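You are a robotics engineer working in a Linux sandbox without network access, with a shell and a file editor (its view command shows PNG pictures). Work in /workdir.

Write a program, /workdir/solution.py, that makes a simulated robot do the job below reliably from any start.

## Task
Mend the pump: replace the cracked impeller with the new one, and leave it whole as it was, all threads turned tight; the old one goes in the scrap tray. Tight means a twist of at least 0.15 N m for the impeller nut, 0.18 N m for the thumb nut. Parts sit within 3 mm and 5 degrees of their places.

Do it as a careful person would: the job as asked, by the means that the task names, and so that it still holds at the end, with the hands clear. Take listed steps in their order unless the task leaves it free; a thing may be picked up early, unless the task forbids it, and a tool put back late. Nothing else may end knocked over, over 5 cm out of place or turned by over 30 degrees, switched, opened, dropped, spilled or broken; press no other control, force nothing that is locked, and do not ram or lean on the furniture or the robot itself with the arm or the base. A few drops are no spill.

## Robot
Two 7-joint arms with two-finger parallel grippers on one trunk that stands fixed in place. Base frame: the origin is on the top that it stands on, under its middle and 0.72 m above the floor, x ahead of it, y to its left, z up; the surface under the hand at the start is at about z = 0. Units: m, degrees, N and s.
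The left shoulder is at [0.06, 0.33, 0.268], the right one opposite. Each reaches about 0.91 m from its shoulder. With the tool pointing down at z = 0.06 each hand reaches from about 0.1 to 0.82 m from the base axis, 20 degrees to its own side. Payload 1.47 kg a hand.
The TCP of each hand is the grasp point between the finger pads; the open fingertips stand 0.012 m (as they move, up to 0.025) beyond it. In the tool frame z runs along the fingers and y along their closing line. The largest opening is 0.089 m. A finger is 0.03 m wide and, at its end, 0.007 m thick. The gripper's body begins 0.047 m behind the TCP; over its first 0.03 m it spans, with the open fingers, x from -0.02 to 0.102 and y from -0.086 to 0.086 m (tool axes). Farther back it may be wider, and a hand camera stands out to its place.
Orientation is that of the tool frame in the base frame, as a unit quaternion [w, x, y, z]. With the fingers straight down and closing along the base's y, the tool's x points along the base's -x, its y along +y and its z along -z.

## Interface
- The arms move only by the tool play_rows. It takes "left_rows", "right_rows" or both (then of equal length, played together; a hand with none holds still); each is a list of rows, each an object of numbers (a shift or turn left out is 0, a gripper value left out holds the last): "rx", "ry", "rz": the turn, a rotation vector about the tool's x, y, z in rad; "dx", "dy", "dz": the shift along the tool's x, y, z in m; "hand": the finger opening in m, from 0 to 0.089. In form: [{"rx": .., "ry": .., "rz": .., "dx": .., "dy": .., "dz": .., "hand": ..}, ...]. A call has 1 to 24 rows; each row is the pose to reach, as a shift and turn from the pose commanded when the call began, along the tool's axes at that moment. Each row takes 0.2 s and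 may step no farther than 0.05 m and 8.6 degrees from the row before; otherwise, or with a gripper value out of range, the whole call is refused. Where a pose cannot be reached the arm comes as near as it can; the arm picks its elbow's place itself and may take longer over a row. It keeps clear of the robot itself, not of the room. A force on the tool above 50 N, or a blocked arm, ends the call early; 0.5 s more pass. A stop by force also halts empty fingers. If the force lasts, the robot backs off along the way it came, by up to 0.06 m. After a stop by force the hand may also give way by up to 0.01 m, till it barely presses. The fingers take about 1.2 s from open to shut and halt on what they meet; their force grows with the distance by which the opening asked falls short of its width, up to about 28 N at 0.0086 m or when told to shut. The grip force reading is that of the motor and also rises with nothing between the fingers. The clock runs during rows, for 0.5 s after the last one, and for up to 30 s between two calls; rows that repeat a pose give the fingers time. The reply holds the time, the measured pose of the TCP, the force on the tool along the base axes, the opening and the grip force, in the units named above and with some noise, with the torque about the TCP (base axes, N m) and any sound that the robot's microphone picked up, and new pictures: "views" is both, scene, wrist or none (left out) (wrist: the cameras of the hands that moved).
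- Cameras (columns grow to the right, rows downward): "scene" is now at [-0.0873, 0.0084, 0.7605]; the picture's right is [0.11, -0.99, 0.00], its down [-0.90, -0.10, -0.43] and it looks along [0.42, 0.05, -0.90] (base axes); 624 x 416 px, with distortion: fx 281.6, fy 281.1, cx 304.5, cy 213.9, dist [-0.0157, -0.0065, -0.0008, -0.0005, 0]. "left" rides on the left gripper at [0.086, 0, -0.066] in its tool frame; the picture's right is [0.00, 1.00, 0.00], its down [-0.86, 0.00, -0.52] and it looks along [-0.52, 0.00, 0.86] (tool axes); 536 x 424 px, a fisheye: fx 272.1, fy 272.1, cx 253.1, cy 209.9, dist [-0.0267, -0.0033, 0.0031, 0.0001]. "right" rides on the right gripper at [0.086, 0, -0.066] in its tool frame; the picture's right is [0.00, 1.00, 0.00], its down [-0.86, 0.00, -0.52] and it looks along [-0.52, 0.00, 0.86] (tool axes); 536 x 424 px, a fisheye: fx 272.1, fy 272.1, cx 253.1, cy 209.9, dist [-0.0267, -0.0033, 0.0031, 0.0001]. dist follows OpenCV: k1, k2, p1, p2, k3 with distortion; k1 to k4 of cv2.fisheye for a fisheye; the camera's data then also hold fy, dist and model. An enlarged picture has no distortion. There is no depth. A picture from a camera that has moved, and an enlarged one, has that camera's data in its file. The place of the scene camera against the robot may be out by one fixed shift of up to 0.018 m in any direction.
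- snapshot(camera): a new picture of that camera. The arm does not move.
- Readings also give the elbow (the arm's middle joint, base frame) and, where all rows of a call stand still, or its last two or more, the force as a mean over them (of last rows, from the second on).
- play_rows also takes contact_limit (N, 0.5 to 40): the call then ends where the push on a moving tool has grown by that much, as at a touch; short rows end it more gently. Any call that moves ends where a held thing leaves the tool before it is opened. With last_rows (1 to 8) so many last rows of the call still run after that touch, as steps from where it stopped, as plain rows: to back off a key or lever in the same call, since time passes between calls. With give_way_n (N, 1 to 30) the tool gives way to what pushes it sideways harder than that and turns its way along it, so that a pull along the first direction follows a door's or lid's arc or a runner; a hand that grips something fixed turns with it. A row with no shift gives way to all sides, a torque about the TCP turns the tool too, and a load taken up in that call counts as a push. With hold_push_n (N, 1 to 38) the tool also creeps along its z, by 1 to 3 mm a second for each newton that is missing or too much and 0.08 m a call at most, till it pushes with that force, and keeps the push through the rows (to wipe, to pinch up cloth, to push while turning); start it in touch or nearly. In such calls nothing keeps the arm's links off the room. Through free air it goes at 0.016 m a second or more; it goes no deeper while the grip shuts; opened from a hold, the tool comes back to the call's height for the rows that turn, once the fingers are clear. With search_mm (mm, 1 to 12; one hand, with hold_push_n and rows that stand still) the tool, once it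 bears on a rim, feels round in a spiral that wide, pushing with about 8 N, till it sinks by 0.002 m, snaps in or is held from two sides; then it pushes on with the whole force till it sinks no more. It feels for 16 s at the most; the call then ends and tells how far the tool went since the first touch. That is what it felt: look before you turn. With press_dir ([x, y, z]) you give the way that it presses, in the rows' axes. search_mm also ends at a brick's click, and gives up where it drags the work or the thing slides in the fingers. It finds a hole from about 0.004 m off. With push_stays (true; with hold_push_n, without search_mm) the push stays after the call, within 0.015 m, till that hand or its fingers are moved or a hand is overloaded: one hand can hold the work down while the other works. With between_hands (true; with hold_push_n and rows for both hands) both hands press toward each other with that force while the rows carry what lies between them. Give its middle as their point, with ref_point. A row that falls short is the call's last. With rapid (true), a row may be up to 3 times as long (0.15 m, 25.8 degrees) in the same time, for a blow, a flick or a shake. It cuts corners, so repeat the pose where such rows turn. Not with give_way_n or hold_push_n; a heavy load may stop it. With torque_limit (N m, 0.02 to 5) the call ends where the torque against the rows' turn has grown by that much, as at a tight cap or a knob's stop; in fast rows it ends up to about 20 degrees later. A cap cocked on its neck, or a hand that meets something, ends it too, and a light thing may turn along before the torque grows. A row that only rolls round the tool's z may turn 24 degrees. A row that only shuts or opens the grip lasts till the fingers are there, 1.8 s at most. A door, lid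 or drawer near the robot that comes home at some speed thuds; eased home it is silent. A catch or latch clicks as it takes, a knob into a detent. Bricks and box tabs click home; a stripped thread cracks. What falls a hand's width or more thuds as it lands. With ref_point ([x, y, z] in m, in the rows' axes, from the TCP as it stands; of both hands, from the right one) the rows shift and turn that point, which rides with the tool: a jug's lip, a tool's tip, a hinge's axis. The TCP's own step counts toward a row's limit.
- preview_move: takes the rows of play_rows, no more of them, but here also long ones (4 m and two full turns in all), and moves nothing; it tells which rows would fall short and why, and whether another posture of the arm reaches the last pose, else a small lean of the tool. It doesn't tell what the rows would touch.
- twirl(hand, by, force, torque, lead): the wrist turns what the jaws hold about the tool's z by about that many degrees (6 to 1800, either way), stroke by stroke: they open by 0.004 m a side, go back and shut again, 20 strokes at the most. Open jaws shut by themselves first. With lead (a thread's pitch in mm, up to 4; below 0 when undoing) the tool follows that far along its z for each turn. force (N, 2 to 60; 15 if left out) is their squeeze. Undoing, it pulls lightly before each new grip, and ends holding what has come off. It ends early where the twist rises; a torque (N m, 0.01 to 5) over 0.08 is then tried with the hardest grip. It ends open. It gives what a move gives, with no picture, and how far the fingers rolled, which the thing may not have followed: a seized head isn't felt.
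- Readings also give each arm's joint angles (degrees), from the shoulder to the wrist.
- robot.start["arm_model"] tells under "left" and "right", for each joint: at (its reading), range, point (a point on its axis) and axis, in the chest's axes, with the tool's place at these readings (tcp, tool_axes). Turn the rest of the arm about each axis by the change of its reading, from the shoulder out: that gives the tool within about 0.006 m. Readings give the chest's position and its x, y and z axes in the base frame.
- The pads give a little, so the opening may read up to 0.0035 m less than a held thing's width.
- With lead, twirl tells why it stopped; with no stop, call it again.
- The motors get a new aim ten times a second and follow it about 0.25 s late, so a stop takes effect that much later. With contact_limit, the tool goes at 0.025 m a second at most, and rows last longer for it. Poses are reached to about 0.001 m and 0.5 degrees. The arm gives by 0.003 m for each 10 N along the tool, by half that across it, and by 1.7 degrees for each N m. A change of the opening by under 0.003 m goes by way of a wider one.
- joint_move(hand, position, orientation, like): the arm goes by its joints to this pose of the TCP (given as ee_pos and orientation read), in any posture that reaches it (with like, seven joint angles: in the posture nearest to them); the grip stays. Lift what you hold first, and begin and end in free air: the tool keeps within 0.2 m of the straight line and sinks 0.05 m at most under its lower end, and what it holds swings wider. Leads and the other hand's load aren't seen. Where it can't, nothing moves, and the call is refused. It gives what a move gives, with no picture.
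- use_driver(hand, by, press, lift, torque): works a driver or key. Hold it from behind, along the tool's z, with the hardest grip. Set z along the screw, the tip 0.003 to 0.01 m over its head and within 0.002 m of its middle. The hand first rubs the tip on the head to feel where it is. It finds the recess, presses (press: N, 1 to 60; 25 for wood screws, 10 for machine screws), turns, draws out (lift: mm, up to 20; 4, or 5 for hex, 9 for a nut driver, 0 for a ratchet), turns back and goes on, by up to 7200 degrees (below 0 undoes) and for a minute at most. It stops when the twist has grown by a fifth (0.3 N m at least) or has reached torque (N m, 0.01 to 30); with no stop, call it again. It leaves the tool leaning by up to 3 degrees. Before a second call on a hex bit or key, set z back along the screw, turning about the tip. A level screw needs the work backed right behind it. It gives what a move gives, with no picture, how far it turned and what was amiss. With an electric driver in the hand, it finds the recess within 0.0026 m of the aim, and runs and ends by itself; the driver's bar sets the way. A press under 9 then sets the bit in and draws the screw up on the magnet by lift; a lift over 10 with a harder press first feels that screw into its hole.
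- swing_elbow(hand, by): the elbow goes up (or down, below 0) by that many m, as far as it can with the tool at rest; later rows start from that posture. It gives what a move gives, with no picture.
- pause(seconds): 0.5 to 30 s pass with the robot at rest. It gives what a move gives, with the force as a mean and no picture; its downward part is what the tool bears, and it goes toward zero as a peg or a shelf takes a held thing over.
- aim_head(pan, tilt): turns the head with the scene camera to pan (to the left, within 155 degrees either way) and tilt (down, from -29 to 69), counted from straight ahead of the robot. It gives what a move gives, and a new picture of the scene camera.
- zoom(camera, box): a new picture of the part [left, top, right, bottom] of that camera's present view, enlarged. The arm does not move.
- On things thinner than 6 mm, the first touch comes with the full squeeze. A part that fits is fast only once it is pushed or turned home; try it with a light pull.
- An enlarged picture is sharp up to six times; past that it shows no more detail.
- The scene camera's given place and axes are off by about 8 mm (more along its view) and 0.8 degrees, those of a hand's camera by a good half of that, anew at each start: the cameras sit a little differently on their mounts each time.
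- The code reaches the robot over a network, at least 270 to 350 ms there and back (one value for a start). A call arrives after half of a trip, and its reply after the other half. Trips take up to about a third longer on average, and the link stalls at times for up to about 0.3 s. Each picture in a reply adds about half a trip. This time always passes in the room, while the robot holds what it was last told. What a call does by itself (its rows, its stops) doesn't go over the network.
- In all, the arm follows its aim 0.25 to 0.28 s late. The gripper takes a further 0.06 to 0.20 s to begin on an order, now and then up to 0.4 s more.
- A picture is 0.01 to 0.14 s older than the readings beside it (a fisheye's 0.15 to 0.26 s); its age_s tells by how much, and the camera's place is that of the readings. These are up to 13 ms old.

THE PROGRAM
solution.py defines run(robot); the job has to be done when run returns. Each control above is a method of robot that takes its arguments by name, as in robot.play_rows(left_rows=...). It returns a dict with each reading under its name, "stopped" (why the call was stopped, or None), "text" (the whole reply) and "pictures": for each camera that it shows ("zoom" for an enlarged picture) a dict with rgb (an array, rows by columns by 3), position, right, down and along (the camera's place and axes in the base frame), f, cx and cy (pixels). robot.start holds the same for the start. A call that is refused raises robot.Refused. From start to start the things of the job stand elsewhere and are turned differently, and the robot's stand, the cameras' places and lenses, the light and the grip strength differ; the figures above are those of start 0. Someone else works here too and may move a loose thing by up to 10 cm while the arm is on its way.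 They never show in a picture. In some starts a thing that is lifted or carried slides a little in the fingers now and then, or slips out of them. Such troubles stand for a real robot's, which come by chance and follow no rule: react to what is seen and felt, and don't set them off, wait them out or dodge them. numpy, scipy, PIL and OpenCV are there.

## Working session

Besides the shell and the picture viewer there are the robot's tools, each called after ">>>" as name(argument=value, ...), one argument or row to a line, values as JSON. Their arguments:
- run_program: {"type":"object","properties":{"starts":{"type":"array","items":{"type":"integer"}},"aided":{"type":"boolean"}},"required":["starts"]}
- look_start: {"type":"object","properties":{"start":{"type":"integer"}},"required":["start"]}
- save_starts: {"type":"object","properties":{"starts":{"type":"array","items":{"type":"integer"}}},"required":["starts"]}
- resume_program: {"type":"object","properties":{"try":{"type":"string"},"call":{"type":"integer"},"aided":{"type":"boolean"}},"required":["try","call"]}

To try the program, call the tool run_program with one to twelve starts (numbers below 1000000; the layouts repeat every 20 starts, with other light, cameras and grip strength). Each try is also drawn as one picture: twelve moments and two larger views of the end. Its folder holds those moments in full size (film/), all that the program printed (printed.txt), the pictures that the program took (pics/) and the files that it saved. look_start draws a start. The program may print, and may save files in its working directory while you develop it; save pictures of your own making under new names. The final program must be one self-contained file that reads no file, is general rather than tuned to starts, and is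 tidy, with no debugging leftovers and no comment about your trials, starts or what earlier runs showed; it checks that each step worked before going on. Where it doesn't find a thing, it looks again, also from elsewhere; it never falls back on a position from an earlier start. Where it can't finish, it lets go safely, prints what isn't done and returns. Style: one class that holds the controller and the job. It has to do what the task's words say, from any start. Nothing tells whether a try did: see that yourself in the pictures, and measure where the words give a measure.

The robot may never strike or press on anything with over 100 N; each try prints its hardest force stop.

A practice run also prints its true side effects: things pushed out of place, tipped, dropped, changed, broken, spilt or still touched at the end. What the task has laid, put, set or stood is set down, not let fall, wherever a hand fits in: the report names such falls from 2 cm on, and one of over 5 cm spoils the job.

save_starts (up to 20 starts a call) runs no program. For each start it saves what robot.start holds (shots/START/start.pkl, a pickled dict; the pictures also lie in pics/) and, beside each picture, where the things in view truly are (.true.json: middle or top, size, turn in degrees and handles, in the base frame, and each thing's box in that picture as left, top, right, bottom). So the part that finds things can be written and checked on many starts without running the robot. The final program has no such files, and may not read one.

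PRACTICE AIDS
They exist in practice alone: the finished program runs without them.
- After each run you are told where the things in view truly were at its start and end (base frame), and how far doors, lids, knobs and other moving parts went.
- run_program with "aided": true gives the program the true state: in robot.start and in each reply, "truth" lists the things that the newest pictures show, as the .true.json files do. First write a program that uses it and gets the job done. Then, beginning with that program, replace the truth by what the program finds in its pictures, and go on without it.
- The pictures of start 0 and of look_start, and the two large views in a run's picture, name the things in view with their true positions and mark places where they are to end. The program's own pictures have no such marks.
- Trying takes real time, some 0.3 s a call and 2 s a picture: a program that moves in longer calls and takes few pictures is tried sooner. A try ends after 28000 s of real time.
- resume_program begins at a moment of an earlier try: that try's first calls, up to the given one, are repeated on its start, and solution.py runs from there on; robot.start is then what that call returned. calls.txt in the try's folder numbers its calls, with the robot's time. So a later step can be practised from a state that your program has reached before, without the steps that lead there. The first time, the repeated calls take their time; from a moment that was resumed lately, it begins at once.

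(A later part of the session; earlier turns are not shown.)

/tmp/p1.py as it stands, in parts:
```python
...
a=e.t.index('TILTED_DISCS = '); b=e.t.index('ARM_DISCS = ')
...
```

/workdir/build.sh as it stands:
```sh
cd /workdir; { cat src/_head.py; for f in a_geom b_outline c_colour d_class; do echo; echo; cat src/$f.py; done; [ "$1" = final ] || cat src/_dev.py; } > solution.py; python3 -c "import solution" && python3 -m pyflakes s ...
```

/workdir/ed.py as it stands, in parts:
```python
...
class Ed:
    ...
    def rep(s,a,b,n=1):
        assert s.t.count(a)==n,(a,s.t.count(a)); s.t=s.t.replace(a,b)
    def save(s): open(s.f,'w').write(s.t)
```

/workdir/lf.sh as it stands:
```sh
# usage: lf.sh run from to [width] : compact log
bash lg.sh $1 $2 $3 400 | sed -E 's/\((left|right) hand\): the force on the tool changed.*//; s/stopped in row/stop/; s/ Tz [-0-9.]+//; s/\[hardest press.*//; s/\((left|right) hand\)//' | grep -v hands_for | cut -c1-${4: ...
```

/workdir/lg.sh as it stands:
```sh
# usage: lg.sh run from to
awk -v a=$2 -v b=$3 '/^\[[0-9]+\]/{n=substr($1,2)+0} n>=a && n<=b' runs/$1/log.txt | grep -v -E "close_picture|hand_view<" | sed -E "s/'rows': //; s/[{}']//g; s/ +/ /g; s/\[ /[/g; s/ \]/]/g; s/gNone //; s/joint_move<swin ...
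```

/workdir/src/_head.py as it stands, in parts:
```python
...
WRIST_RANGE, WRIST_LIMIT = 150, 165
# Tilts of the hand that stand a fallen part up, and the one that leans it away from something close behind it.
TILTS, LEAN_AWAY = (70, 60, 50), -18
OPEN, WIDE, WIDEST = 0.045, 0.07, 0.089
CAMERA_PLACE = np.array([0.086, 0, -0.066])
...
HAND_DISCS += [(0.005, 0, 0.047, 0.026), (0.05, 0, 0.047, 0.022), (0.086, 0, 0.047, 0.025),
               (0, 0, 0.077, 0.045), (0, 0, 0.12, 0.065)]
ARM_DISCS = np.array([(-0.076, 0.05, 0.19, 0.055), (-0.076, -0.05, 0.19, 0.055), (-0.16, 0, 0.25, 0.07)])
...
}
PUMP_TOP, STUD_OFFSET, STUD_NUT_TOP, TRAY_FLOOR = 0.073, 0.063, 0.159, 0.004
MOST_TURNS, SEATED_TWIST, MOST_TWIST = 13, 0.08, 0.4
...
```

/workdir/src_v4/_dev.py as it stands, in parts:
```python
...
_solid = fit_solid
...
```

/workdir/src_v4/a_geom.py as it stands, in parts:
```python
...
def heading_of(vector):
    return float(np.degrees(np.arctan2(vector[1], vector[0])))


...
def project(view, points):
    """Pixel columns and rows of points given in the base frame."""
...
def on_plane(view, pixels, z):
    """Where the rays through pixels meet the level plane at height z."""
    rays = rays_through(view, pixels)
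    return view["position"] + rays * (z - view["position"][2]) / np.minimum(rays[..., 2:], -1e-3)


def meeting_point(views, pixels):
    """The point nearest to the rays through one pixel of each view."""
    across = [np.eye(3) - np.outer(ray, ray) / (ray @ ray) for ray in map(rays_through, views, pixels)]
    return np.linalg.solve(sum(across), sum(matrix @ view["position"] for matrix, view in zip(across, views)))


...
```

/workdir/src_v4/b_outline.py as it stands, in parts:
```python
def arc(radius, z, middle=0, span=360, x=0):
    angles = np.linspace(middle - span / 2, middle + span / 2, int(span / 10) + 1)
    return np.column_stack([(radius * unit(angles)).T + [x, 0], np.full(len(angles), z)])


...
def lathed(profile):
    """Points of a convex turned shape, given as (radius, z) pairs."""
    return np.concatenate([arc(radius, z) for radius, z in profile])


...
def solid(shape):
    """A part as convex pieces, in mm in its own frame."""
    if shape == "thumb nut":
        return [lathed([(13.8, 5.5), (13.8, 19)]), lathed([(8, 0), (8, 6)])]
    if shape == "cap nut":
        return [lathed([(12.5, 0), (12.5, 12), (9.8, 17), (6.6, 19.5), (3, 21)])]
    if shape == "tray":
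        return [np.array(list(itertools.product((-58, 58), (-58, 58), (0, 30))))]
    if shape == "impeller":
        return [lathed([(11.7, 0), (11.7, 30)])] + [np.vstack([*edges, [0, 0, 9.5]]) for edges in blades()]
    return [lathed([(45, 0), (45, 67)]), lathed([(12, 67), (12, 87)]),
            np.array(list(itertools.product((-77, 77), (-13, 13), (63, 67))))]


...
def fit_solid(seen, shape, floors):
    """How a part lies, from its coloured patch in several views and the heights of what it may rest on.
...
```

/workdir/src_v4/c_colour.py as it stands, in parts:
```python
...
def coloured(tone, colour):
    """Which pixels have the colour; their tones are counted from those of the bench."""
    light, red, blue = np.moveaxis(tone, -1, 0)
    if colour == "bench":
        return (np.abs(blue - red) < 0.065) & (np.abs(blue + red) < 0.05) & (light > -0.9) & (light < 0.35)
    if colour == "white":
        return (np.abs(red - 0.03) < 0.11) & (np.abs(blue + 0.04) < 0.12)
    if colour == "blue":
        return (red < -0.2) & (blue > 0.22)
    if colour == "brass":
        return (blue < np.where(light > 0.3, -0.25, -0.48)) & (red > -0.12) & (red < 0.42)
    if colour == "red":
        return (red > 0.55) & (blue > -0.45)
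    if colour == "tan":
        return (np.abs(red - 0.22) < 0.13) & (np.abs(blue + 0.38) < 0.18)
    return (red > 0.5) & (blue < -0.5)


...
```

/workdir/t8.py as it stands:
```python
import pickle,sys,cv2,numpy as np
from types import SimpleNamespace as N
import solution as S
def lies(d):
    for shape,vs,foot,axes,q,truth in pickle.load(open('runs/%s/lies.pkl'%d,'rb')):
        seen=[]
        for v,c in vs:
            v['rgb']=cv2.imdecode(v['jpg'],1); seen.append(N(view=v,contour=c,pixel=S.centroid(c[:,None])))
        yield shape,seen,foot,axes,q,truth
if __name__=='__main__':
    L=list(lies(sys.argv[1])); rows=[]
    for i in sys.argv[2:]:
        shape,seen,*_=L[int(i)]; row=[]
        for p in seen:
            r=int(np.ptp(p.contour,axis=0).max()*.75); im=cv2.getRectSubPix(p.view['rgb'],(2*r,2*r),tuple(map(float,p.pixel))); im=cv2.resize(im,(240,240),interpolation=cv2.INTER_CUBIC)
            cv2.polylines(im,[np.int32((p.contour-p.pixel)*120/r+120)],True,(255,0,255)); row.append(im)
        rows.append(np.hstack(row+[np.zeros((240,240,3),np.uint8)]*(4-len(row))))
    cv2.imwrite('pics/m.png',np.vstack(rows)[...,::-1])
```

```bash
cd /workdir && cp -r src src_v5 && cat > p20.py <<'E'
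from ed import Ed
e=Ed('src/_head.py')
e.rep('''# Tilts of the hand that stand a fallen part up, and the one that leans it away from something close behind it.
TILTS, LEAN_AWAY = (70, 60, 50), -18
OPEN, WIDE, WIDEST = 0.045, 0.07, 0.089''','''# Tilts of the hand that stand a fallen part up, and those that lean it away from something close behind it.
TILTS, LEANS_AWAY = (70, 60, 50), (0, -15, -28)
SHUT, OPEN, WIDE, WIDEST = 0.002, 0.045, 0.07, 0.089''')
e.rep("(0, 0, 0.077, 0.045), (0, 0, 0.12, 0.065)]","(0, 0, 0.077, 0.045), (0, 0, 0.12, 0.065), (0, 0, 0.22, 0.065)]")
e.rep("PUMP_TOP, STUD_OFFSET, STUD_NUT_TOP, TRAY_FLOOR = 0.073, 0.063, 0.159, 0.004","PUMP_TOP, STUD_OFFSET, STUD_NUT_TOP, GUARD_WALL, TRAY_FLOOR = 0.073, 0.063, 0.159, 0.043, 0.004")
e.save()

e=Ed('src/b_outline.py')
e.rep('''    return [lathed([(45, 0), (45, 67)]), lathed([(12, 67), (12, 87)]),
''','''    legs = [np.vstack([arc(radius, z, angle, 16) for radius in (41, 45) for z in (0, 20)])
            for angle in range(45, 360, 90)]
    return [lathed([(45, 20), (45, 67)]), lathed([(12, 67), (12, 87)]), *legs,
''')
e.save()

e=Ed('src/c_colour.py')
e.rep("return (red > 0.5) & (blue < -0.5)","return (red > 0.47) & (blue < -0.25)")
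e.save()
E
python3 p20.py; bash build.sh; cat > t19.py <<'E'
from t8 import *
import time
for d in sys.argv[1:]:
  for shape,seen,foot,axes,q,truth in lies(d):
    t=time.time(); f,a,s=S.fit_solid(seen,shape,[0,.073])
    g=lambda f,a,q:'foot %s lean %.0f head %.0f q %.2f'%((f*1000).round(),np.degrees(np.arccos(a[2,2].clip(-1,1))),S.heading_of(a[:,2]),q)
    print(d,shape,len(seen),g(foot,axes,q),'->',g(f,a,s),[(t['centre'],t.get('tilt'),t.get('yaw')) for n,t in truth.items() if n.split()[-1]==shape.split()[-1]],round(time.time()-t))
E
timeout 300 python3 t19.py 019_start111 017_start12 017_start15; cat vt.py | head -40
```

```text
1504 solution.py
   LIE 0 cap nut 5 foot [307.3  24.6   1.5] lean 1 head -171 q 0.94 []
019_start111 cap nut 5 foot [307.  25.   1.] lean 1 head -171 q 0.94 -> foot [307.  25.   1.] lean 1 head -171 q 0.94 [([0.307, 0.024, 0.011], 0, -137.0), ([0.32, -0.05, 0.01], 0, 75.0), ([0.159, -0.03, 0.01], 0, 108.0)] 1
   LIE 1 guard 3 foot [353.4  78.1  81.7] lean 147 head -90 q 0.91 []
019_start111 guard 3 foot [359.  68.  75.] lean 154 head -106 q 0.80 -> foot [353.  78.  82.] lean 147 head -90 q 0.91 [([0.354, 0.053, 0.043], 149, 177.0)] 3
   LIE 2 guard 3 foot [353.4  78.1  81.7] lean 147 head -90 q 0.91 []
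   LIE 3 guard 4 foot [353.4  78.1  81.7] lean 147 head -90 q 0.91 []
019_start111 guard 4 foot [359.  68.  75.] lean 154 head -106 q 0.80 -> foot [353.  78.  82.] lean 147 head -90 q 0.91 [([0.354, 0.053, 0.043], 149, 177.0)] 6
   LIE 4 guard 4 foot [354.5  75.7  81.1] lean 150 head -91 q 0.91 []
   LIE 5 guard 5 foot [354.5  75.7  81.1] lean 150 head -91 q 0.91 []
019_start111 guard 5 foot [359.  68.  75.] lean 154 head -106 q 0.80 -> foot [355.  76.  81.] lean 150 head -91 q 0.91 [([0.354, 0.053, 0.043], 149, 177.0)] 8
   LIE 6 guard 2 foot [354.5  76.1  76.8] lean 148 head -85 q 0.89 []
   LIE 7 guard 3 foot [354.5  76.1  76.8] lean 148 head -85 q 0.89 []
019_start111 guard 3 foot [364.  71.  78.] lean 149 head -118 q 0.81 -> foot [354.  76.  77.] lean 148 head -85 q 0.89 [([0.355, 0.054, 0.043], 149, 177.0)] 5
   LIE 8 guard 2 foot [354.5  76.1  76.8] lean 148 head -85 q 0.89 []
   LIE 9 guard 3 foot [354.5  76.1  76.8] lean 148 head -85 q 0.89 []
   LIE 10 guard 4 foot [354.5  76.1  76.8] lean 148 head -85 q 0.89 []
019_start111 guard 4 foot [364.  71.  78.] lean 149 head -118 q 0.81 -> foot [354.  76.  77.] lean 148 head -85 q 0.89 [([0.355, 0.054, 0.043], 149, 177.0)] 8
   LIE 11 guard 3 foot [351.8  76.5  79.6] lean 148 head -83 q 0.92 []
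   LIE 12 guard 4 foot [351.8  76.5  79.6] lean 148 head -83 q 0.92 []
   LIE 13 guard 5 foot [351.8  76.5  79.6] lean 148 head -83 q 0.92 []
019_start111 guard 5 foot [364.  71.  78.] lean 149 head -118 q 0.81 -> foot [352.  76.  80.] lean 148 head -83 q 0.92 [([0.355, 0.054, 0.043], 149, 177.0)] 11
   LIE 14 guard 2 foot [354.3  78.1  79.5] lean 149 head -76 q 0.92 []
019_start111 guard 2 foot [355.  72.  73.] lean 151 head -76 q 0.82 -> foot [354.  78.  79.] lean 149 head -76 q 0.92 [([0.361, 0.056, 0.043], 150, 177.0)] 2
   LIE 15 guard 3 foot [354.5  77.9  79.9] lean 149 head -75 q 0.92 []
019_start111 guard 3 foot [355.  72.  73.] lean 151 head -76 q 0.82 -> foot [355.  78.  80.] lean 149 head -75 q 0.92 [([0.361, 0.056, 0.043], 150, 177.0)] 3
   LIE 16 guard 3 foot [354.5  77.9  79.9] lean 149 head -75 q 0.92 []
   LIE 17 guard 4 foot [354.5  77.9  79.9] lean 149 head -75 q 0.92 []
019_start111 guard 4 foot [355.  72.  73.] lean 151 head -76 q 0.82 -> foot [355.  78.  80.] lean 149 head -75 q 0.92 [([0.361, 0.056, 0.043], 150, 177.0)] 7
   LIE 18 guard 3 foot [354.5  77.9  79.9] lean 149 head -75 q 0.92 []
   LIE 19 guard 4 foot [354.5  77.9  79.9] lean 149 head -75 q 0.92 []
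   LIE 20 guard 5 foot [354.5  77.9  79.9] lean 149 head -75 q 0.92 []
019_start111 guard 5 foot [355.  72.  73.] lean 151 head -76 q 0.82 -> foot [355.  78.  80.] lean 149 head -75 q 0.92 [([0.361, 0.056, 0.043], 150, 177.0)] 11
   LIE 21 guard 2 foot [353.9  79.1  79.2] lean 148 head -75 q 0.92 []
019_start111 guard 2 foot [354.  77.  77.] lean 145 head -80 q 0.83 -> foot [354.  79.  79.] lean 148 head -75 q 0.92 [([0.361, 0.057, 0.043], 150, 177.0)] 2
   LIE 22 guard 3 foot [354.9  78.5  78.8] lean 149 head -76 q 0.91 []
019_start111 guard 3 foot [354.  77.  77.] lean 145 head -80 q 0.83 -> foot [355.  79.  79.] lean 149 head -76 q 0.91 [([0.361, 0.057, 0.043], 150, 177.0)] 3
   LIE 23 guard 3 foot [354.9  78.5  78.8] lean 149 head -76 q 0.91 []
   LIE 24 guard 4 foot [354.9  78.5  78.8] lean 149 head -76 q 0.91 []
019_start111 guard 4 foot [354.  77.  77.] lean 145 head -80 q 0.83 -> foot [355.  79.  79.] lean 149 head -76 q 0.91 [([0.361, 0.057, 0.043], 150, 177.0)] 6
   LIE 25 guard 3 foot [354.9  78.5  78.8] lean 149 head -76 q 0.91 []
   LIE 26 guard 4 foot [354.9  78.5  78.8] lean 149 head -76 q 0.91 []
   LIE 27 guard 5 foot [354.9  78.5  78.8] lean 149 head -76 q 0.91 []
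019_start111 guard 5 foot [354.  77.  77.] lean 145 head -80 q 0.83 -> foot [355.  79.  79.] lean 149 head -76 q 0.91 [([0.361, 0.057, 0.043], 150, 177.0)] 11
   LIE 28 guard 2 foot [354.5  78.9  79.4] lean 148 head -75 q 0.92 []
019_start111 guard 2 foot [357.  71.  71.] lean 154 head -77 q 0.82 -> foot [354.  79.  79.] lean 148 head -75 q 0.92 [([0.361, 0.057, 0.043], 150, 177.0)] 2
   LIE 29 guard 2 foot [354.5  78.9  79.4] lean 148 head -75 q 0.92 []
   LIE 30 guard 3 foot [354.5  78.9  79.4] lean 148 head -75 q 0.92 []
019_start111 guard 3 foot [357.  71.  71.] lean 154 head -77 q 0.82 -> foot [354.  79.  79.] lean 148 head -75 q 0.92 [([0.361, 0.057, 0.043], 150, 177.0)] 5
   LIE 31 guard 3 foot [355.1  78.8  79.4] lean 149 head -75 q 0.92 []
   LIE 32 guard 4 foot [355.1  78.8  79.4] lean 149 head -75 q 0.92 []
019_start111 guard 4 foot [357.  71.  71.] lean 154 head -77 q 0.82 -> foot [355.  79.  79.] lean 149 head -75 q 0.92 [([0.361, 0.057, 0.043], 150, 177.0)] 7
   LIE 33 guard 3 foot [355.1  78.8  79.4] lean 149 head -75 q 0.92 []
   LIE 34 guard 4 foot [355.1  78.8  79.4] lean 149 head -75 q 0.92 []
   LIE 35 guard 5 foot [355.1  78.8  79.4] lean 149 head -75 q 0.92 []
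019_start111 guard 5 foot [357.  71.  71.] lean 154 head -77 q 0.82 -> foot [355.  79.  79.] lean 149 head -75 q 0.92 [([0.361, 0.057, 0.043], 150, 177.0)] 11
   LIE 36 guard 2 foot [356.8  79.8  79.5] lean 149 head -79 q 0.92 []
019_start111 guard 2 foot [355.  74.  73.] lean 149 head -75 q 0.82 -> foot [357.  80.  80.] lean 149 head -79 q 0.92 [([0.361, 0.058, 0.043], 150, 178.0)] 2
   LIE 37 guard 2 foot [356.8  79.8  79.5] lean 149 head -79 q 0.92 []
   LIE 38 guard 3 foot [356.8  79.8  79.5] lean 149 head -79 q 0.92 []
019_start111 guard 3 foot [355.  74.  73.] lean 149 head -75 q 0.82 -> foot [357.  80.  80.] lean 149 head -79 q 0.92 [([0.361, 0.058, 0.043], 150, 178.0)] 5
   LIE 39 guard 3 foot [356.4  79.6  79.3] lean 149 head -78 q 0.92 []
   LIE 40 guard 4 foot [356.4  79.6  79.3] lean 149 head -78 q 0.92 []
019_start111 guard 4 foot [355.  74.  73.] lean 149 head -75 q 0.82 -> foot [356.  80.  79.] lean 149 head -78 q 0.92 [([0.361, 0.058, 0.043], 150, 178.0)] 7
   LIE 41 guard 3 foot [356.4  79.6  79.3] lean 149 head -78 q 0.92 []
   LIE 42 guard 4 foot [356.4  79.6  79.3] lean 149 head -78 q 0.92 []
   LIE 43 guard 5 foot [356.4  79.6  79.3] lean 149 head -78 q 0.92 []
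019_start111 guard 5 foot [355.  74.  73.] lean 149 head -75 q 0.82 -> foot [356.  80.  79.] lean 149 head -78 q 0.92 [([0.361, 0.058, 0.043], 150, 178.0)] 12
   LIE 44 guard 2 foot [363.6  56.1  94.4] lean 179 head 180 q 0.87 []
019_start111 guard 2 foot [361.  57.  87.] lean 178 head -65 q 0.87 -> foot [364.  56.  94.] lean 179 head 180 q 0.87 [([0.363, 0.058, 0.044], 180, 178.0)] 2
   LIE 45 guard 3 foot [363.6  57.   92.6] lean 180 head 180 q 0.86 []
019_start111 guard 3 foot [361.  57.  87.] lean 178 head -65 q 0.87 -> foot [364.  57.  93.] lean 180 head 180 q 0.86 [([0.363, 0.058, 0.044], 180, 178.0)] 3
   LIE 46 guard 3 foot [363.6  57.   92.6] lean 180 head 180 q 0.86 []
   LIE 47 guard 4 foot [363.6  57.   92.6] lean 180 head 180 q 0.86 []
019_start111 guard 4 foot [361.  57.  87.] lean 178 head -65 q 0.87 -> foot [364.  57.  93.] lean 180 head 180 q 0.86 [([0.363, 0.058, 0.044], 180, 178.0)] 7
   LIE 48 guard 3 foot [363.6  57.   92.6] lean 180 head 180 q 0.86 []
   LIE 49 guard 4 foot [363.6  57.   92.6] lean 180 head 180 q 0.86 []
   LIE 50 guard 5 foot [363.6  57.   92.6] lean 180 head 180 q 0.86 []
019_start111 guard 5 foot [361.  57.  87.] lean 178 head -65 q 0.87 -> foot [364.  57.  93.] lean 180 head 180 q 0.86 [([0.363, 0.058, 0.044], 180, 178.0)] 12
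   LIE 51 guard 2 foot [359.5  56.8  89.4] lean 173 head 0 q 0.87 []
019_start111 guard 2 foot [359.  70.  85.] lean 156 head -82 q 0.84 -> foot [359.  57.  89.] lean 173 head 0 q 0.87 [([0.363, 0.059, 0.044], 180, 178.0)] 2
   LIE 52 guard 3 foot [360.   57.3  91.6] lean 176 head 2 q 0.86 []
019_start111 guard 3 foot [359.  70.  85.] lean 156 head -82 q 0.84 -> foot [360.  57.  92.] lean 176 head 2 q 0.86 [([0.363, 0.059, 0.044], 180, 178.0)] 3
   LIE 53 guard 3 foot [360.   57.3  91.6] lean 176 head 2 q 0.86 []
   LIE 54 guard 4 foot [360.   57.3  91.6] lean 176 head 2 q 0.86 []
019_start111 guard 4 foot [359.  70.  85.] lean 156 head -82 q 0.84 -> foot [360.  57.  92.] lean 176 head 2 q 0.86 [([0.363, 0.059, 0.044], 180, 178.0)] 7
   LIE 55 guard 3 foot [360.   57.3  91.6] lean 176 head 2 q 0.86 []
   LIE 56 guard 4 foot [360.   57.3  91.6] lean 176 head 2 q 0.86 []
   LIE 57 guard 5 foot [360.   57.3  91.6] lean 176 head 2 q 0.86 []
019_start111 guard 5 foot [359.  70.  85.] lean 156 head -82 q 0.84 -> foot [360.  57.  92.] lean 176 head 2 q 0.86 [([0.363, 0.059, 0.044], 180, 178.0)] 11
   LIE 58 guard 2 foot [363.6  56.7  94.7] lean 179 head 179 q 0.87 []
019_start111 guard 2 foot [362.  56.  85.] lean 180 head -159 q 0.85 -> foot [364.  57.  95.] lean 179 head 179 q 0.87 [([0.364, 0.059, 0.044], 180, 178.0)] 2
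   LIE 59 guard 3 foot [364.3  57.5  93.1] lean 180 head -179 q 0.85 []
019_start111 guard 3 foot [362.  56.  85.] lean 180 head -159 q 0.85 -> foot [364.  57.  93.] lean 180 head -179 q 0.85 [([0.364, 0.059, 0.044], 180, 178.0)] 3
   LIE 60 guard 3 foot [364.3  57.5  93.1] lean 180 head -179 q 0.85 []
   LIE 61 guard 4 foot [364.3  57.5  93.1] lean 180 head -179 q 0.85 []
019_start111 guard 4 foot [362.  56.  85.] lean 180 head -159 q 0.85 -> foot [364.  57.  93.] lean 180 head -179 q 0.85 [([0.364, 0.059, 0.044], 180, 178.0)] 7
   LIE 62 guard 3 foot [364.3  57.5  93.1] lean 180 head -179 q 0.85 []
   LIE 63 guard 4 foot [364.3  57.5  93.1] lean 180 head -179 q 0.85 []
   LIE 64 guard 5 foot [364.3  57.5  93.1] lean 180 head -179 q 0.85 []
019_start111 guard 5 foot [362.  56.  85.] lean 180 head -159 q 0.85 -> foot [364.  57.  93.] lean 180 head -179 q 0.85 [([0.364, 0.059, 0.044], 180, 178.0)] 11
   LIE 65 guard 2 foot [359.2  58.   88.4] lean 172 head 2 q 0.88 []
019_start111 guard 2 foot [364.  71.  85.] lean 157 head -94 q 0.84 -> foot [359.  58.  88.] lean 172 head 2 q 0.88 [([0.364, 0.06, 0.044], 180, 179.0)] 2
   LIE 66 guard 3 foot [361.5  58.6  91.7] lean 176 head 2 q 0.86 []
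019_start111 guard 3 foot [364.  71.  85.] lean 157 head -94 q 0.84 -> foot [361.  59.  92.] lean 176 head 2 q 0.86 [([0.364, 0.06, 0.044], 180, 179.0)] 3
   LIE 67 guard 3 foot [361.5  58.6  91.7] lean 176 head 2 q 0.86 []
   LIE 68 guard 4 foot [361.5  58.6  91.7] lean 176 head 2 q 0.86 []
019_start111 guard 4 foot [364.  71.  85.] lean 157 head -94 q 0.84 -> foot [361.  59.  92.] lean 176 head 2 q 0.86 [([0.364, 0.06, 0.044], 180, 179.0)] 6
   LIE 69 guard 3 foot [361.5  58.6  91.7] lean 176 head 2 q 0.86 []
   LIE 70 guard 4 foot [361.5  58.6  91.7] lean 176 head 2 q 0.86 []
   LIE 71 guard 5 foot [361.5  58.6  91.7] lean 176 head 2 q 0.86 []
019_start111 guard 5 foot [364.  71.  85.] lean 157 head -94 q 0.84 -> foot [361.  59.  92.] lean 176 head 2 q 0.86 [([0.364, 0.06, 0.044], 180, 179.0)] 11
   LIE 72 guard 2 foot [364.7  60.7  98.1] lean 177 head 3 q 0.87 []
019_start111 guard 2 foot [366.  60.  87.] lean 177 head 21 q 0.87 -> foot [365.  61.  98.] lean 177 head 3 q 0.87 [([0.368, 0.064, 0.045], 172, 179.0)] 2
   LIE 73 guard 3 foot [361.7  59.8  92.3] lean 171 head 26 q 0.86 []
019_start111 guard 3 foot [366.  60.  87.] lean 177 head 21 q 0.87 -> foot [362.  60.  92.] lean 171 head 26 q 0.86 [([0.368, 0.064, 0.045], 172, 179.0)] 3
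   LIE 74 guard 3 foot [361.7  59.8  92.3] lean 171 head 26 q 0.86 []
   LIE 75 guard 4 foot [361.7  59.8  92.3] lean 171 head 26 q 0.86 []
019_start111 guard 4 foot [366.  60.  87.] lean 177 head 21 q 0.87 -> foot [362.  60.  92.] lean 171 head 26 q 0.86 [([0.368, 0.064, 0.045], 172, 179.0)] 6
   LIE 76 guard 3 foot [361.7  59.8  92.3] lean 171 head 26 q 0.86 []
   LIE 77 guard 4 foot [361.7  59.8  92.3] lean 171 head 26 q 0.86 []
   LIE 78 guard 5 foot [361.7  59.8  92.3] lean 171 head 26 q 0.86 []
019_start111 guard 5 foot [366.  60.  87.] lean 177 head 21 q 0.87 -> foot [362.  60.  92.] lean 171 head 26 q 0.86 [([0.368, 0.064, 0.045], 172, 179.0)] 11
   LIE 79 guard 5 foot [240.1 113.2  70.9] lean 0 head -110 q 0.94 []
017_start12 guard 5 foot [240. 113.  73.] lean 0 head 81 q 0.94 -> foot [240. 113.  71.] lean 0 head -110 q 0.94 [([0.24, 0.113, 0.117], 0, -135.0)] 5
   LIE 80 thumb nut 2 foot [518.5 375.8 -17.5] lean 55 head 36 q 0.41 []
017_start12 thumb nut 2 foot [518. 376. -17.] lean 55 head 36 q 0.41 -> foot [518. 376. -17.] lean 55 head 36 q 0.41 [([0.24, 0.113, 0.12], 0, 87.0), ([0.339, 0.079, 0.01], 180, -115.0), ([0.196, 0.069, 0.149], 0, 84.0)] 0
   LIE 81 thumb nut 4 foot [338.7  79.4  19.8] lean 180 head -13 q 0.95 []
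017_start12 thumb nut 4 foot [339.  79.  20.] lean 180 head -13 q 0.95 -> foot [339.  79.  20.] lean 180 head -13 q 0.95 [([0.24, 0.113, 0.12], 0, 87.0), ([0.339, 0.079, 0.01], 180, -115.0), ([0.196, 0.069, 0.149], 0, 84.0)] 1
   LIE 82 thumb nut 5 foot [364.   -5.2  13.8] lean 90 head 109 q 0.94 []
017_start12 thumb nut 5 foot [364.  -5.  14.] lean 90 head 109 q 0.94 -> foot [364.  -5.  14.] lean 90 head 109 q 0.94 [([0.24, 0.113, 0.12], 0, 87.0), ([0.361, 0.004, 0.014], 90, 17.0), ([0.196, 0.069, 0.149], 0, 84.0)] 1
   LIE 83 thumb nut 5 foot [356.6   0.4  -0.1] lean 0 head -179 q 0.95 []
017_start12 thumb nut 5 foot [357.   0.  -0.] lean 0 head -179 q 0.95 -> foot [357.   0.  -0.] lean 0 head -179 q 0.95 [([0.24, 0.113, 0.12], 0, 87.0), ([0.357, 0.0, 0.01], 0, 25.0), ([0.196, 0.069, 0.149], 0, 84.0)] 1
   LIE 84 guard 4 foot [ 219.  -206.6   71.1] lean 0 head -135 q 0.94 []
017_start15 guard 4 foot [ 219. -206.   73.] lean 0 head -71 q 0.94 -> foot [ 219. -207.   71.] lean 0 head -135 q 0.94 [([0.219, -0.206, 0.117], 0, 135.0)] 4
   LIE 85 impeller 4 foot [189.7  96.   15.2] lean 0 head 61 q 0.89 []
017_start15 impeller 4 foot [190.  96.  15.] lean 0 head 61 q 0.89 -> foot [190.  96.  15.] lean 0 head 61 q 0.89 [([0.121, -0.04, 0.015], 0, 117.0), ([0.188, 0.098, 0.015], 0, 139.0)] 2
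   LIE 86 impeller 3 foot [191.   96.   14.9] lean 0 head -179 q 0.89 []
017_start15 impeller 3 foot [191.  96.  15.] lean 0 head -179 q 0.89 -> foot [191.  96.  15.] lean 0 head -179 q 0.89 [([0.121, -0.04, 0.015], 0, 117.0), ([0.188, 0.098, 0.015], 0, 139.0)] 1
import pickle,sys,time,glob
import numpy as np, cv2
np.set_printoptions(precision=2,suppress=True,linewidth=200)
from mont import mont
for f in sorted(glob.glob('/workdir/src/[a-c]_*.py')): exec(open(f).read())
def mkview(p,corr=np.zeros(6)):
    A=np.column_stack([p['right'],p['down'],p['along']]); v=dict(p); v['fy']=p.get('fy',p['f'])
    v['position']=p['position']+A@corr[:3]/1000; v['axes']=A@turned(corr[3:]); return v
def draw(view,shape,pose,txt='',size=320,gain=1):
    im=np.clip(view['rgb'][:,:,::-1]*float(gain),0,255).astype(np.uint8).copy(); pose=np.array([*pose,0,0,0][:6],float)
    k=size/im.shape[1]; im=cv2.resize(im,None,fx=k,fy=k,interpolation=cv2.INTER_AREA)
    eye=(view['position']-pose[:3])@(placed(pose,np.eye(3))-pose[:3]).T; a,b=outline(shape,eye*1000)
    for u in project(view,placed(pose,edge_pieces(a+b))).mean(1): cv2.circle(im,(int((u[0]+.5)*k),int((u[1]+.5)*k)),1,(0,255,0),-1)
    cv2.putText(im,txt,(3,14),0,.45,(255,255,255),1); return im
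def zooms(run):
    return [(l['n'],l['st'],l['pictures']['zoom']) for l in pickle.load(open(f'/workdir/runs/{run}/log.pkl','rb')) if 'zoom' in l['pictures']]
def bundle(obs,studs):
    def res(x): return np.concatenate([(on_plane(mkview(p,x[:6]),uv,.159)[:2]*1000-x[6:].reshape(2,2)[k]) for p,uv,k in obs])
    def f(x): return np.r_[2*np.arcsinh(res(x)/.3),x[:3]/5,x[3:6]/.5]
    r=least_squares(f,np.r_[np.zeros(6),np.ravel(studs)*1000]); return r.x,res(r.x)
def calib(Z,c,yaw):
    studs=np.array([c+s*.063*unit(yaw) for s in(1,-1)]); obs=[]
    for n,st,p in Z:
        v=mkview(p)
        for k in(0,1):
            if (abs(project(v,[*studs[k],.159])-268)<200).all():
                pose,q=fit_outline(v,'thumb nut',[*studs[k],.14],.015,free=(0,1,2))
                if q>.6: obs.append((p,project(v,pose[:3]+[0,0,.019]),k))
    return obs,*bundle(obs,studs)
```

```bash
cd /workdir && cat > t19.py <<'E'
from t8 import *
import itertools
L=[l for l in lies('019_start111')]; L=[L[1],L[6],L[22]]+[list(lies('017_start12'))[0],list(lies('017_start15'))[0]]
for z0,span in ((20,16),(18,22),(15,22),(15,16),(12,22),(18,28)):
    S.solid=lambda shape:[S.lathed([(45,z0),(45,67)]),S.lathed([(12,67),(12,87)]),*[np.vstack([S.arc(r,z,a,span) for r in (41,45) for z in (0,z0)]) for a in range(45,360,90)],np.array(list(itertools.product((-77,77),(-13,13),(63,67))))]
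    out=[]
    for shape,seen,*_ in L:
        S.fit_solid=S._solid; f,a,s=S._solid(seen,shape,[0,.073]); out.append('z%.0f l%.0f q%.3f'%((f+a[:,2]*.0435)[2]*1000,np.degrees(np.arccos(a[2,2].clip(-1,1))),s))
    print(z0,span,out)
E
timeout 500 python3 t19.py; python3 t8.py 017_start15 1 2; grep -n "LIE" runs/017_start15/log.txt | cut -c1-80; bash lf.sh 017_start15 240 262 150
```

```text
20 16 ['z45 l147 q0.907', 'z43 l148 q0.917', 'z42 l149 q0.916', 'z114 l0 q0.943', 'z115 l0 q0.938']
18 22 ['z44 l149 q0.901', 'z41 l149 q0.898', 'z41 l149 q0.906', 'z115 l0 q0.944', 'z115 l0 q0.941']
15 22 ['z43 l149 q0.901', 'z41 l149 q0.879', 'z41 l149 q0.894', 'z115 l0 q0.945', 'z115 l0 q0.942']
15 16 ['z45 l147 q0.898', 'z42 l147 q0.895', 'z41 l149 q0.906', 'z115 l0 q0.946', 'z115 l0 q0.941']
12 22 ['z43 l149 q0.892', 'z40 l149 q0.873', 'z41 l147 q0.874', 'z115 l0 q0.943', 'z115 l0 q0.944']
18 28 ['z44 l148 q0.902', 'z41 l149 q0.883', 'z41 l149 q0.892', 'z115 l0 q0.944', 'z115 l0 q0.941']
168:   LIE 0 guard 4 foot [ 218.6 -206.3   72.6] lean 0 head -71 q 0.94 [([0.219
312:   LIE 1 impeller 4 foot [189.7  96.   15.2] lean 0 head 61 q 0.89 [([0.121,
351:   LIE 2 impeller 3 foot [191.   96.   14.9] lean 0 head -179 q 0.89 [([0.12
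[240] 537 JM<travel r [467.8 -232.3 145.7] yaw -20 F [-1.1,0.9,0.5] gap 69.9 q [1 -3 11 134 0 48 33] 
[241] 539 JM<travel r [358.4 -54.8 126.2] yaw -20 F [-0.4,0.1,0.3] gap 69.9 q [41 -3 1 139 0 44 62] 
[242] 541 JM<travel r [148.7 46.5 103.7] yaw 57 F [0.8,-0.1,-0.3] gap 69.9 q [72 -3 3 144 0 40 19] 
 FIT 23 impeller at [170.2 73.3 -6.2] d [21.8 26.1 -6.2] [5.8 7.6 -0.6] q 0.17
[245] 544 JM<travel r [148.9 47. 233.7] yaw 57 F [0.6,-0.2,-0.6] gap 69.9 q [71 -15 4 132 1 63 18] 
[246] 546 JM<travel r [304.9 -39.5 420.1] yaw 57 F [0.4,0.8,0.0] gap 69.9 q [49 -16 0 102 0 94 -7] 
[247] 547 JM<travel r [304.9 -39.6 419.8] yaw 50 F [0.4,-0.2,1.0] gap 69.9 q [48 -16 1 102 0 94 0] 
[248] 550 joint_raise_arms<use r [239.9 -116.5 985.6] yaw -47 F [0.6,-0.4,0.4] gap 69.9 q [45 1 6 6 -2 81 0] 
[249] 554 JM<use l [304.8 38.5 419.9] yaw -50 F [0.6,-0.9,0.1] gap 39.5 q [49 -16 0 101 0 94 0] 
[251] 558 JM<travel l [167.3 72.2 128.1] yaw -133 F [-0.6,0.8,-0.8] gap 70.4 q [66 -30 0 162 0 47 -65] 
[253] 562 JM<travel l [304.2 38.8 420.5] yaw -50 F [-0.6,0.2,0.6] gap 70.4 q [49 -16 0 102 0 94 0] 
[254] 564 joint_raise_arms<use l [240.1 114.8 985.3] yaw 20 F [0.7,0.7,0.2] gap 70.4 q [47 1 5 7 -3 81 0] 
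[255] 568 JM<use r [305. -39.2 419.9] yaw 50 F [-0.2,0.4,0.7] gap 69.9 q [50 -16 0 101 0 94 0] 
[256] 571 JM<travel r [304.5 -39.2 419.8] yaw -67 F [-0.3,1.0,0.0] gap 69.9 q [46 -16 2 102 0 94 115] 
[257] 573 JM<travel r [194.6 67.5 158.7] yaw -67 F [0.8,-0.1,0.0] gap 69.9 q [67 -4 3 133 0 50 137] 
[258] 574 JM<travel r [194.7 67.6 128.1] yaw -67 F [0.1,-0.5,0.3] gap 69.9 q [67 -1 4 136 0 45 137] 
[260] 577 JM<travel r [209.8 92.5 128.2] yaw 4 F [0.4,-0.3,-1.2] gap 69.9 q [64 4 6 129 0 46 67] 
[262] 580 JM<travel r [196.4 99.4 138.7] yaw 4 F [0.3,-0.1,-0.5] gap 69.9 q [65 3 7 128 0 48 69] 
```

View /workdir/pics/m.png

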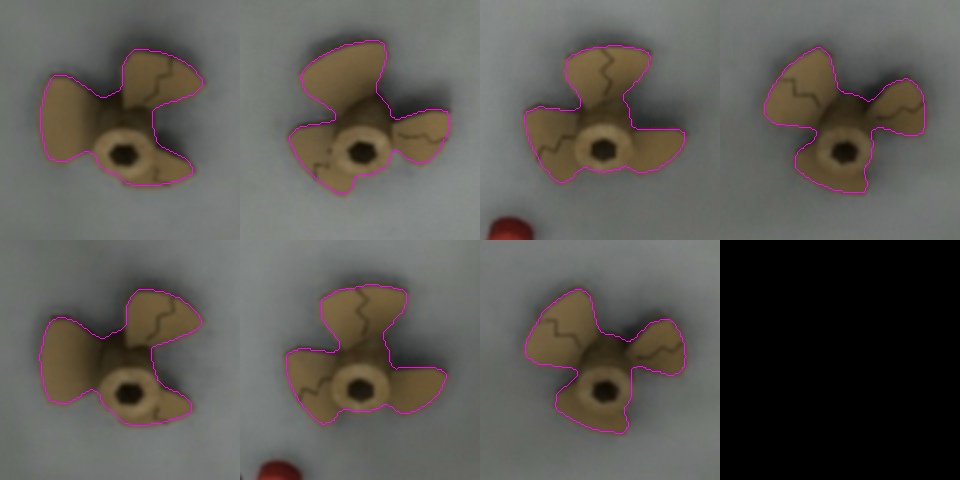

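```bash
cd /workdir && cat > t19.py <<'E'
from t8 import *
np.set_printoptions(precision=3)
shape,seen,foot,axes,q,truth=list(lies('017_start15'))[1]
for p in seen: print(p.view['position'],p.view['camera'],p.pixel,S.on_plane(p.view,p.pixel,.012))
print(S.meeting_point([p.view for p in seen],[p.pixel for p in seen]))
print([(n,t['centre']) for n,t in truth.items()])
E
python3 t19.py;  bash lf.sh 017_start15 257 275 150
```

```text
[ 0.229 -0.012  0.195] right [239.912 221.   ] [0.19  0.103 0.012]
[0.296 0.098 0.195] right [242.108 211.525] [0.183 0.099 0.012]
[0.102 0.164 0.199] right [246.477 214.238] [0.193 0.09  0.012]
[0.097 0.035 0.199] right [250.388 214.881] [0.196 0.097 0.012]
[0.19  0.096 0.022]
[257] 573 JM<travel r [194.6 67.5 158.7] yaw -67 F [0.8,-0.1,0.0] gap 69.9 q [67 -4 3 133 0 50 137] 
[258] 574 JM<travel r [194.7 67.6 128.1] yaw -67 F [0.1,-0.5,0.3] gap 69.9 q [67 -1 4 136 0 45 137] 
[260] 577 JM<travel r [209.8 92.5 128.2] yaw 4 F [0.4,-0.3,-1.2] gap 69.9 q [64 4 6 129 0 46 67] 
[262] 580 JM<travel r [196.4 99.4 138.7] yaw 4 F [0.3,-0.1,-0.5] gap 69.9 q [65 3 7 128 0 48 69] 
[263] 581 JM<travel r [185.3 106.1 138.5] yaw 4 F [0.2,-1.4,-0.2] gap 69.9 q [66 3 8 128 0 48 70] 
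[264] 584 JM<travel r [171.8 112.8 132.5] yaw 143 F [0.0,0.4,0.3] gap 69.9 q [67 4 8 128 -1 47 -66] 
[266] 588 JM<travel r [169.4 82.1 132.1] yaw -147 F [-0.2,0.0,-0.3] gap 69.9 q [64 0 10 134 0 46 -138] 
 LIE 1 impeller 4 foot [189.7 96. 15.2] lean 0 head 61 q 0.89 [([0.121,-0.04,0.015],0),([0.188,0.098,0.015],0)]
[268] 593 JM<travel r [235.1 71.2 230.7] yaw -147 F [-0.1,0.9,1.2] gap 69.9 q [59 -6 6 123 0 62 -147] 
[269] 594 JM<travel r [279.3 33.3 320.1] yaw -147 F [-0.1,-0.7,0.6] gap 69.9 q [55 -10 2 113 0 77 -154] 
[270] 598 JM<travel r [304. -38.7 420.] yaw 50 F [-0.1,0.4,0.1] gap 69.9 q [50 -16 0 102 0 94 0] 
[271] 601 joint_raise_arms<use r [240.2 -114.7 984.4] yaw 70 F [0.3,-0.1,0.8] gap 69.9 q [47 2 5 6 -3 82 0] 
[272] 604 JM<use l [304.3 38.6 419.9] yaw -50 F [-0.1,-1.2,0.1] gap 70.4 q [47 -16 1 102 0 94 0] 
[273] 607 joint_raise_arms<use l [240.3 114.6 985.2] yaw 155 F [0.6,0.3,0.4] gap 70.4 q [47 2 7 5 -5 82 0] 
[274] 610 JM<use r [303.8 -39. 420.3] yaw 50 F [0.2,0.2,-0.3] gap 69.9 q [50 -16 0 102 0 94 0] 
[275] 615 JM<travel r [304. -38.8 419.4] yaw -92 F [0.5,-0.3,-0.7] gap 69.9 q [46 -16 2 102 0 94 141] 
Traceback (most recent call last):
  File "/workdir/t19.py", line 6, in <module>
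    print([(n,t['centre']) for n,t in truth.items()])
              ~^^^^^^^^^^
KeyError: 'centre'
```

```bash
cd /workdir && cat > t20.py <<'E'
from t8 import *
def overlay(seen,shape,foot,axes):
    row=[]
    for p in seen[:5]:
        r=int(np.ptp(p.contour,axis=0).max()*.75); im=cv2.getRectSubPix(p.view['rgb'],(2*r,2*r),tuple(map(float,p.pixel))); im=cv2.resize(im,(240,240),interpolation=cv2.INTER_CUBIC)
        cv2.polylines(im,[np.int32((p.contour-p.pixel)*120/r+120)],True,(255,0,255))
        for piece in S.solid(shape):
            h=cv2.convexHull(np.int32((S.project(p.view,piece/1000@axes.T+foot)-p.pixel)*120/r+120)); cv2.polylines(im,[h],True,(0,255,0))
        row.append(im)
    return np.hstack(row+[np.zeros((240,240,3),np.uint8)]*(5-len(row)))
if __name__=='__main__':
    rows=[]
    for a in sys.argv[1:]:
        d,i=a.split(':'); shape,seen,foot,axes,q,truth=list(lies(d))[int(i)]; rows.append(overlay(seen,shape,foot,axes))
    cv2.imwrite('pics/m.png',np.vstack(rows)[...,::-1])
E
cat > t19.py <<'E'
from t20 import *
shape,seen,foot,axes,q,truth=list(lies('017_start15'))[1]
cv2.imwrite('pics/m.png',np.vstack([overlay(seen,shape,foot,axes),overlay(seen,shape,np.array([.189,.097,0]),axes)])[...,::-1])
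E
python3 t19.py
```

```text
(no output)
```

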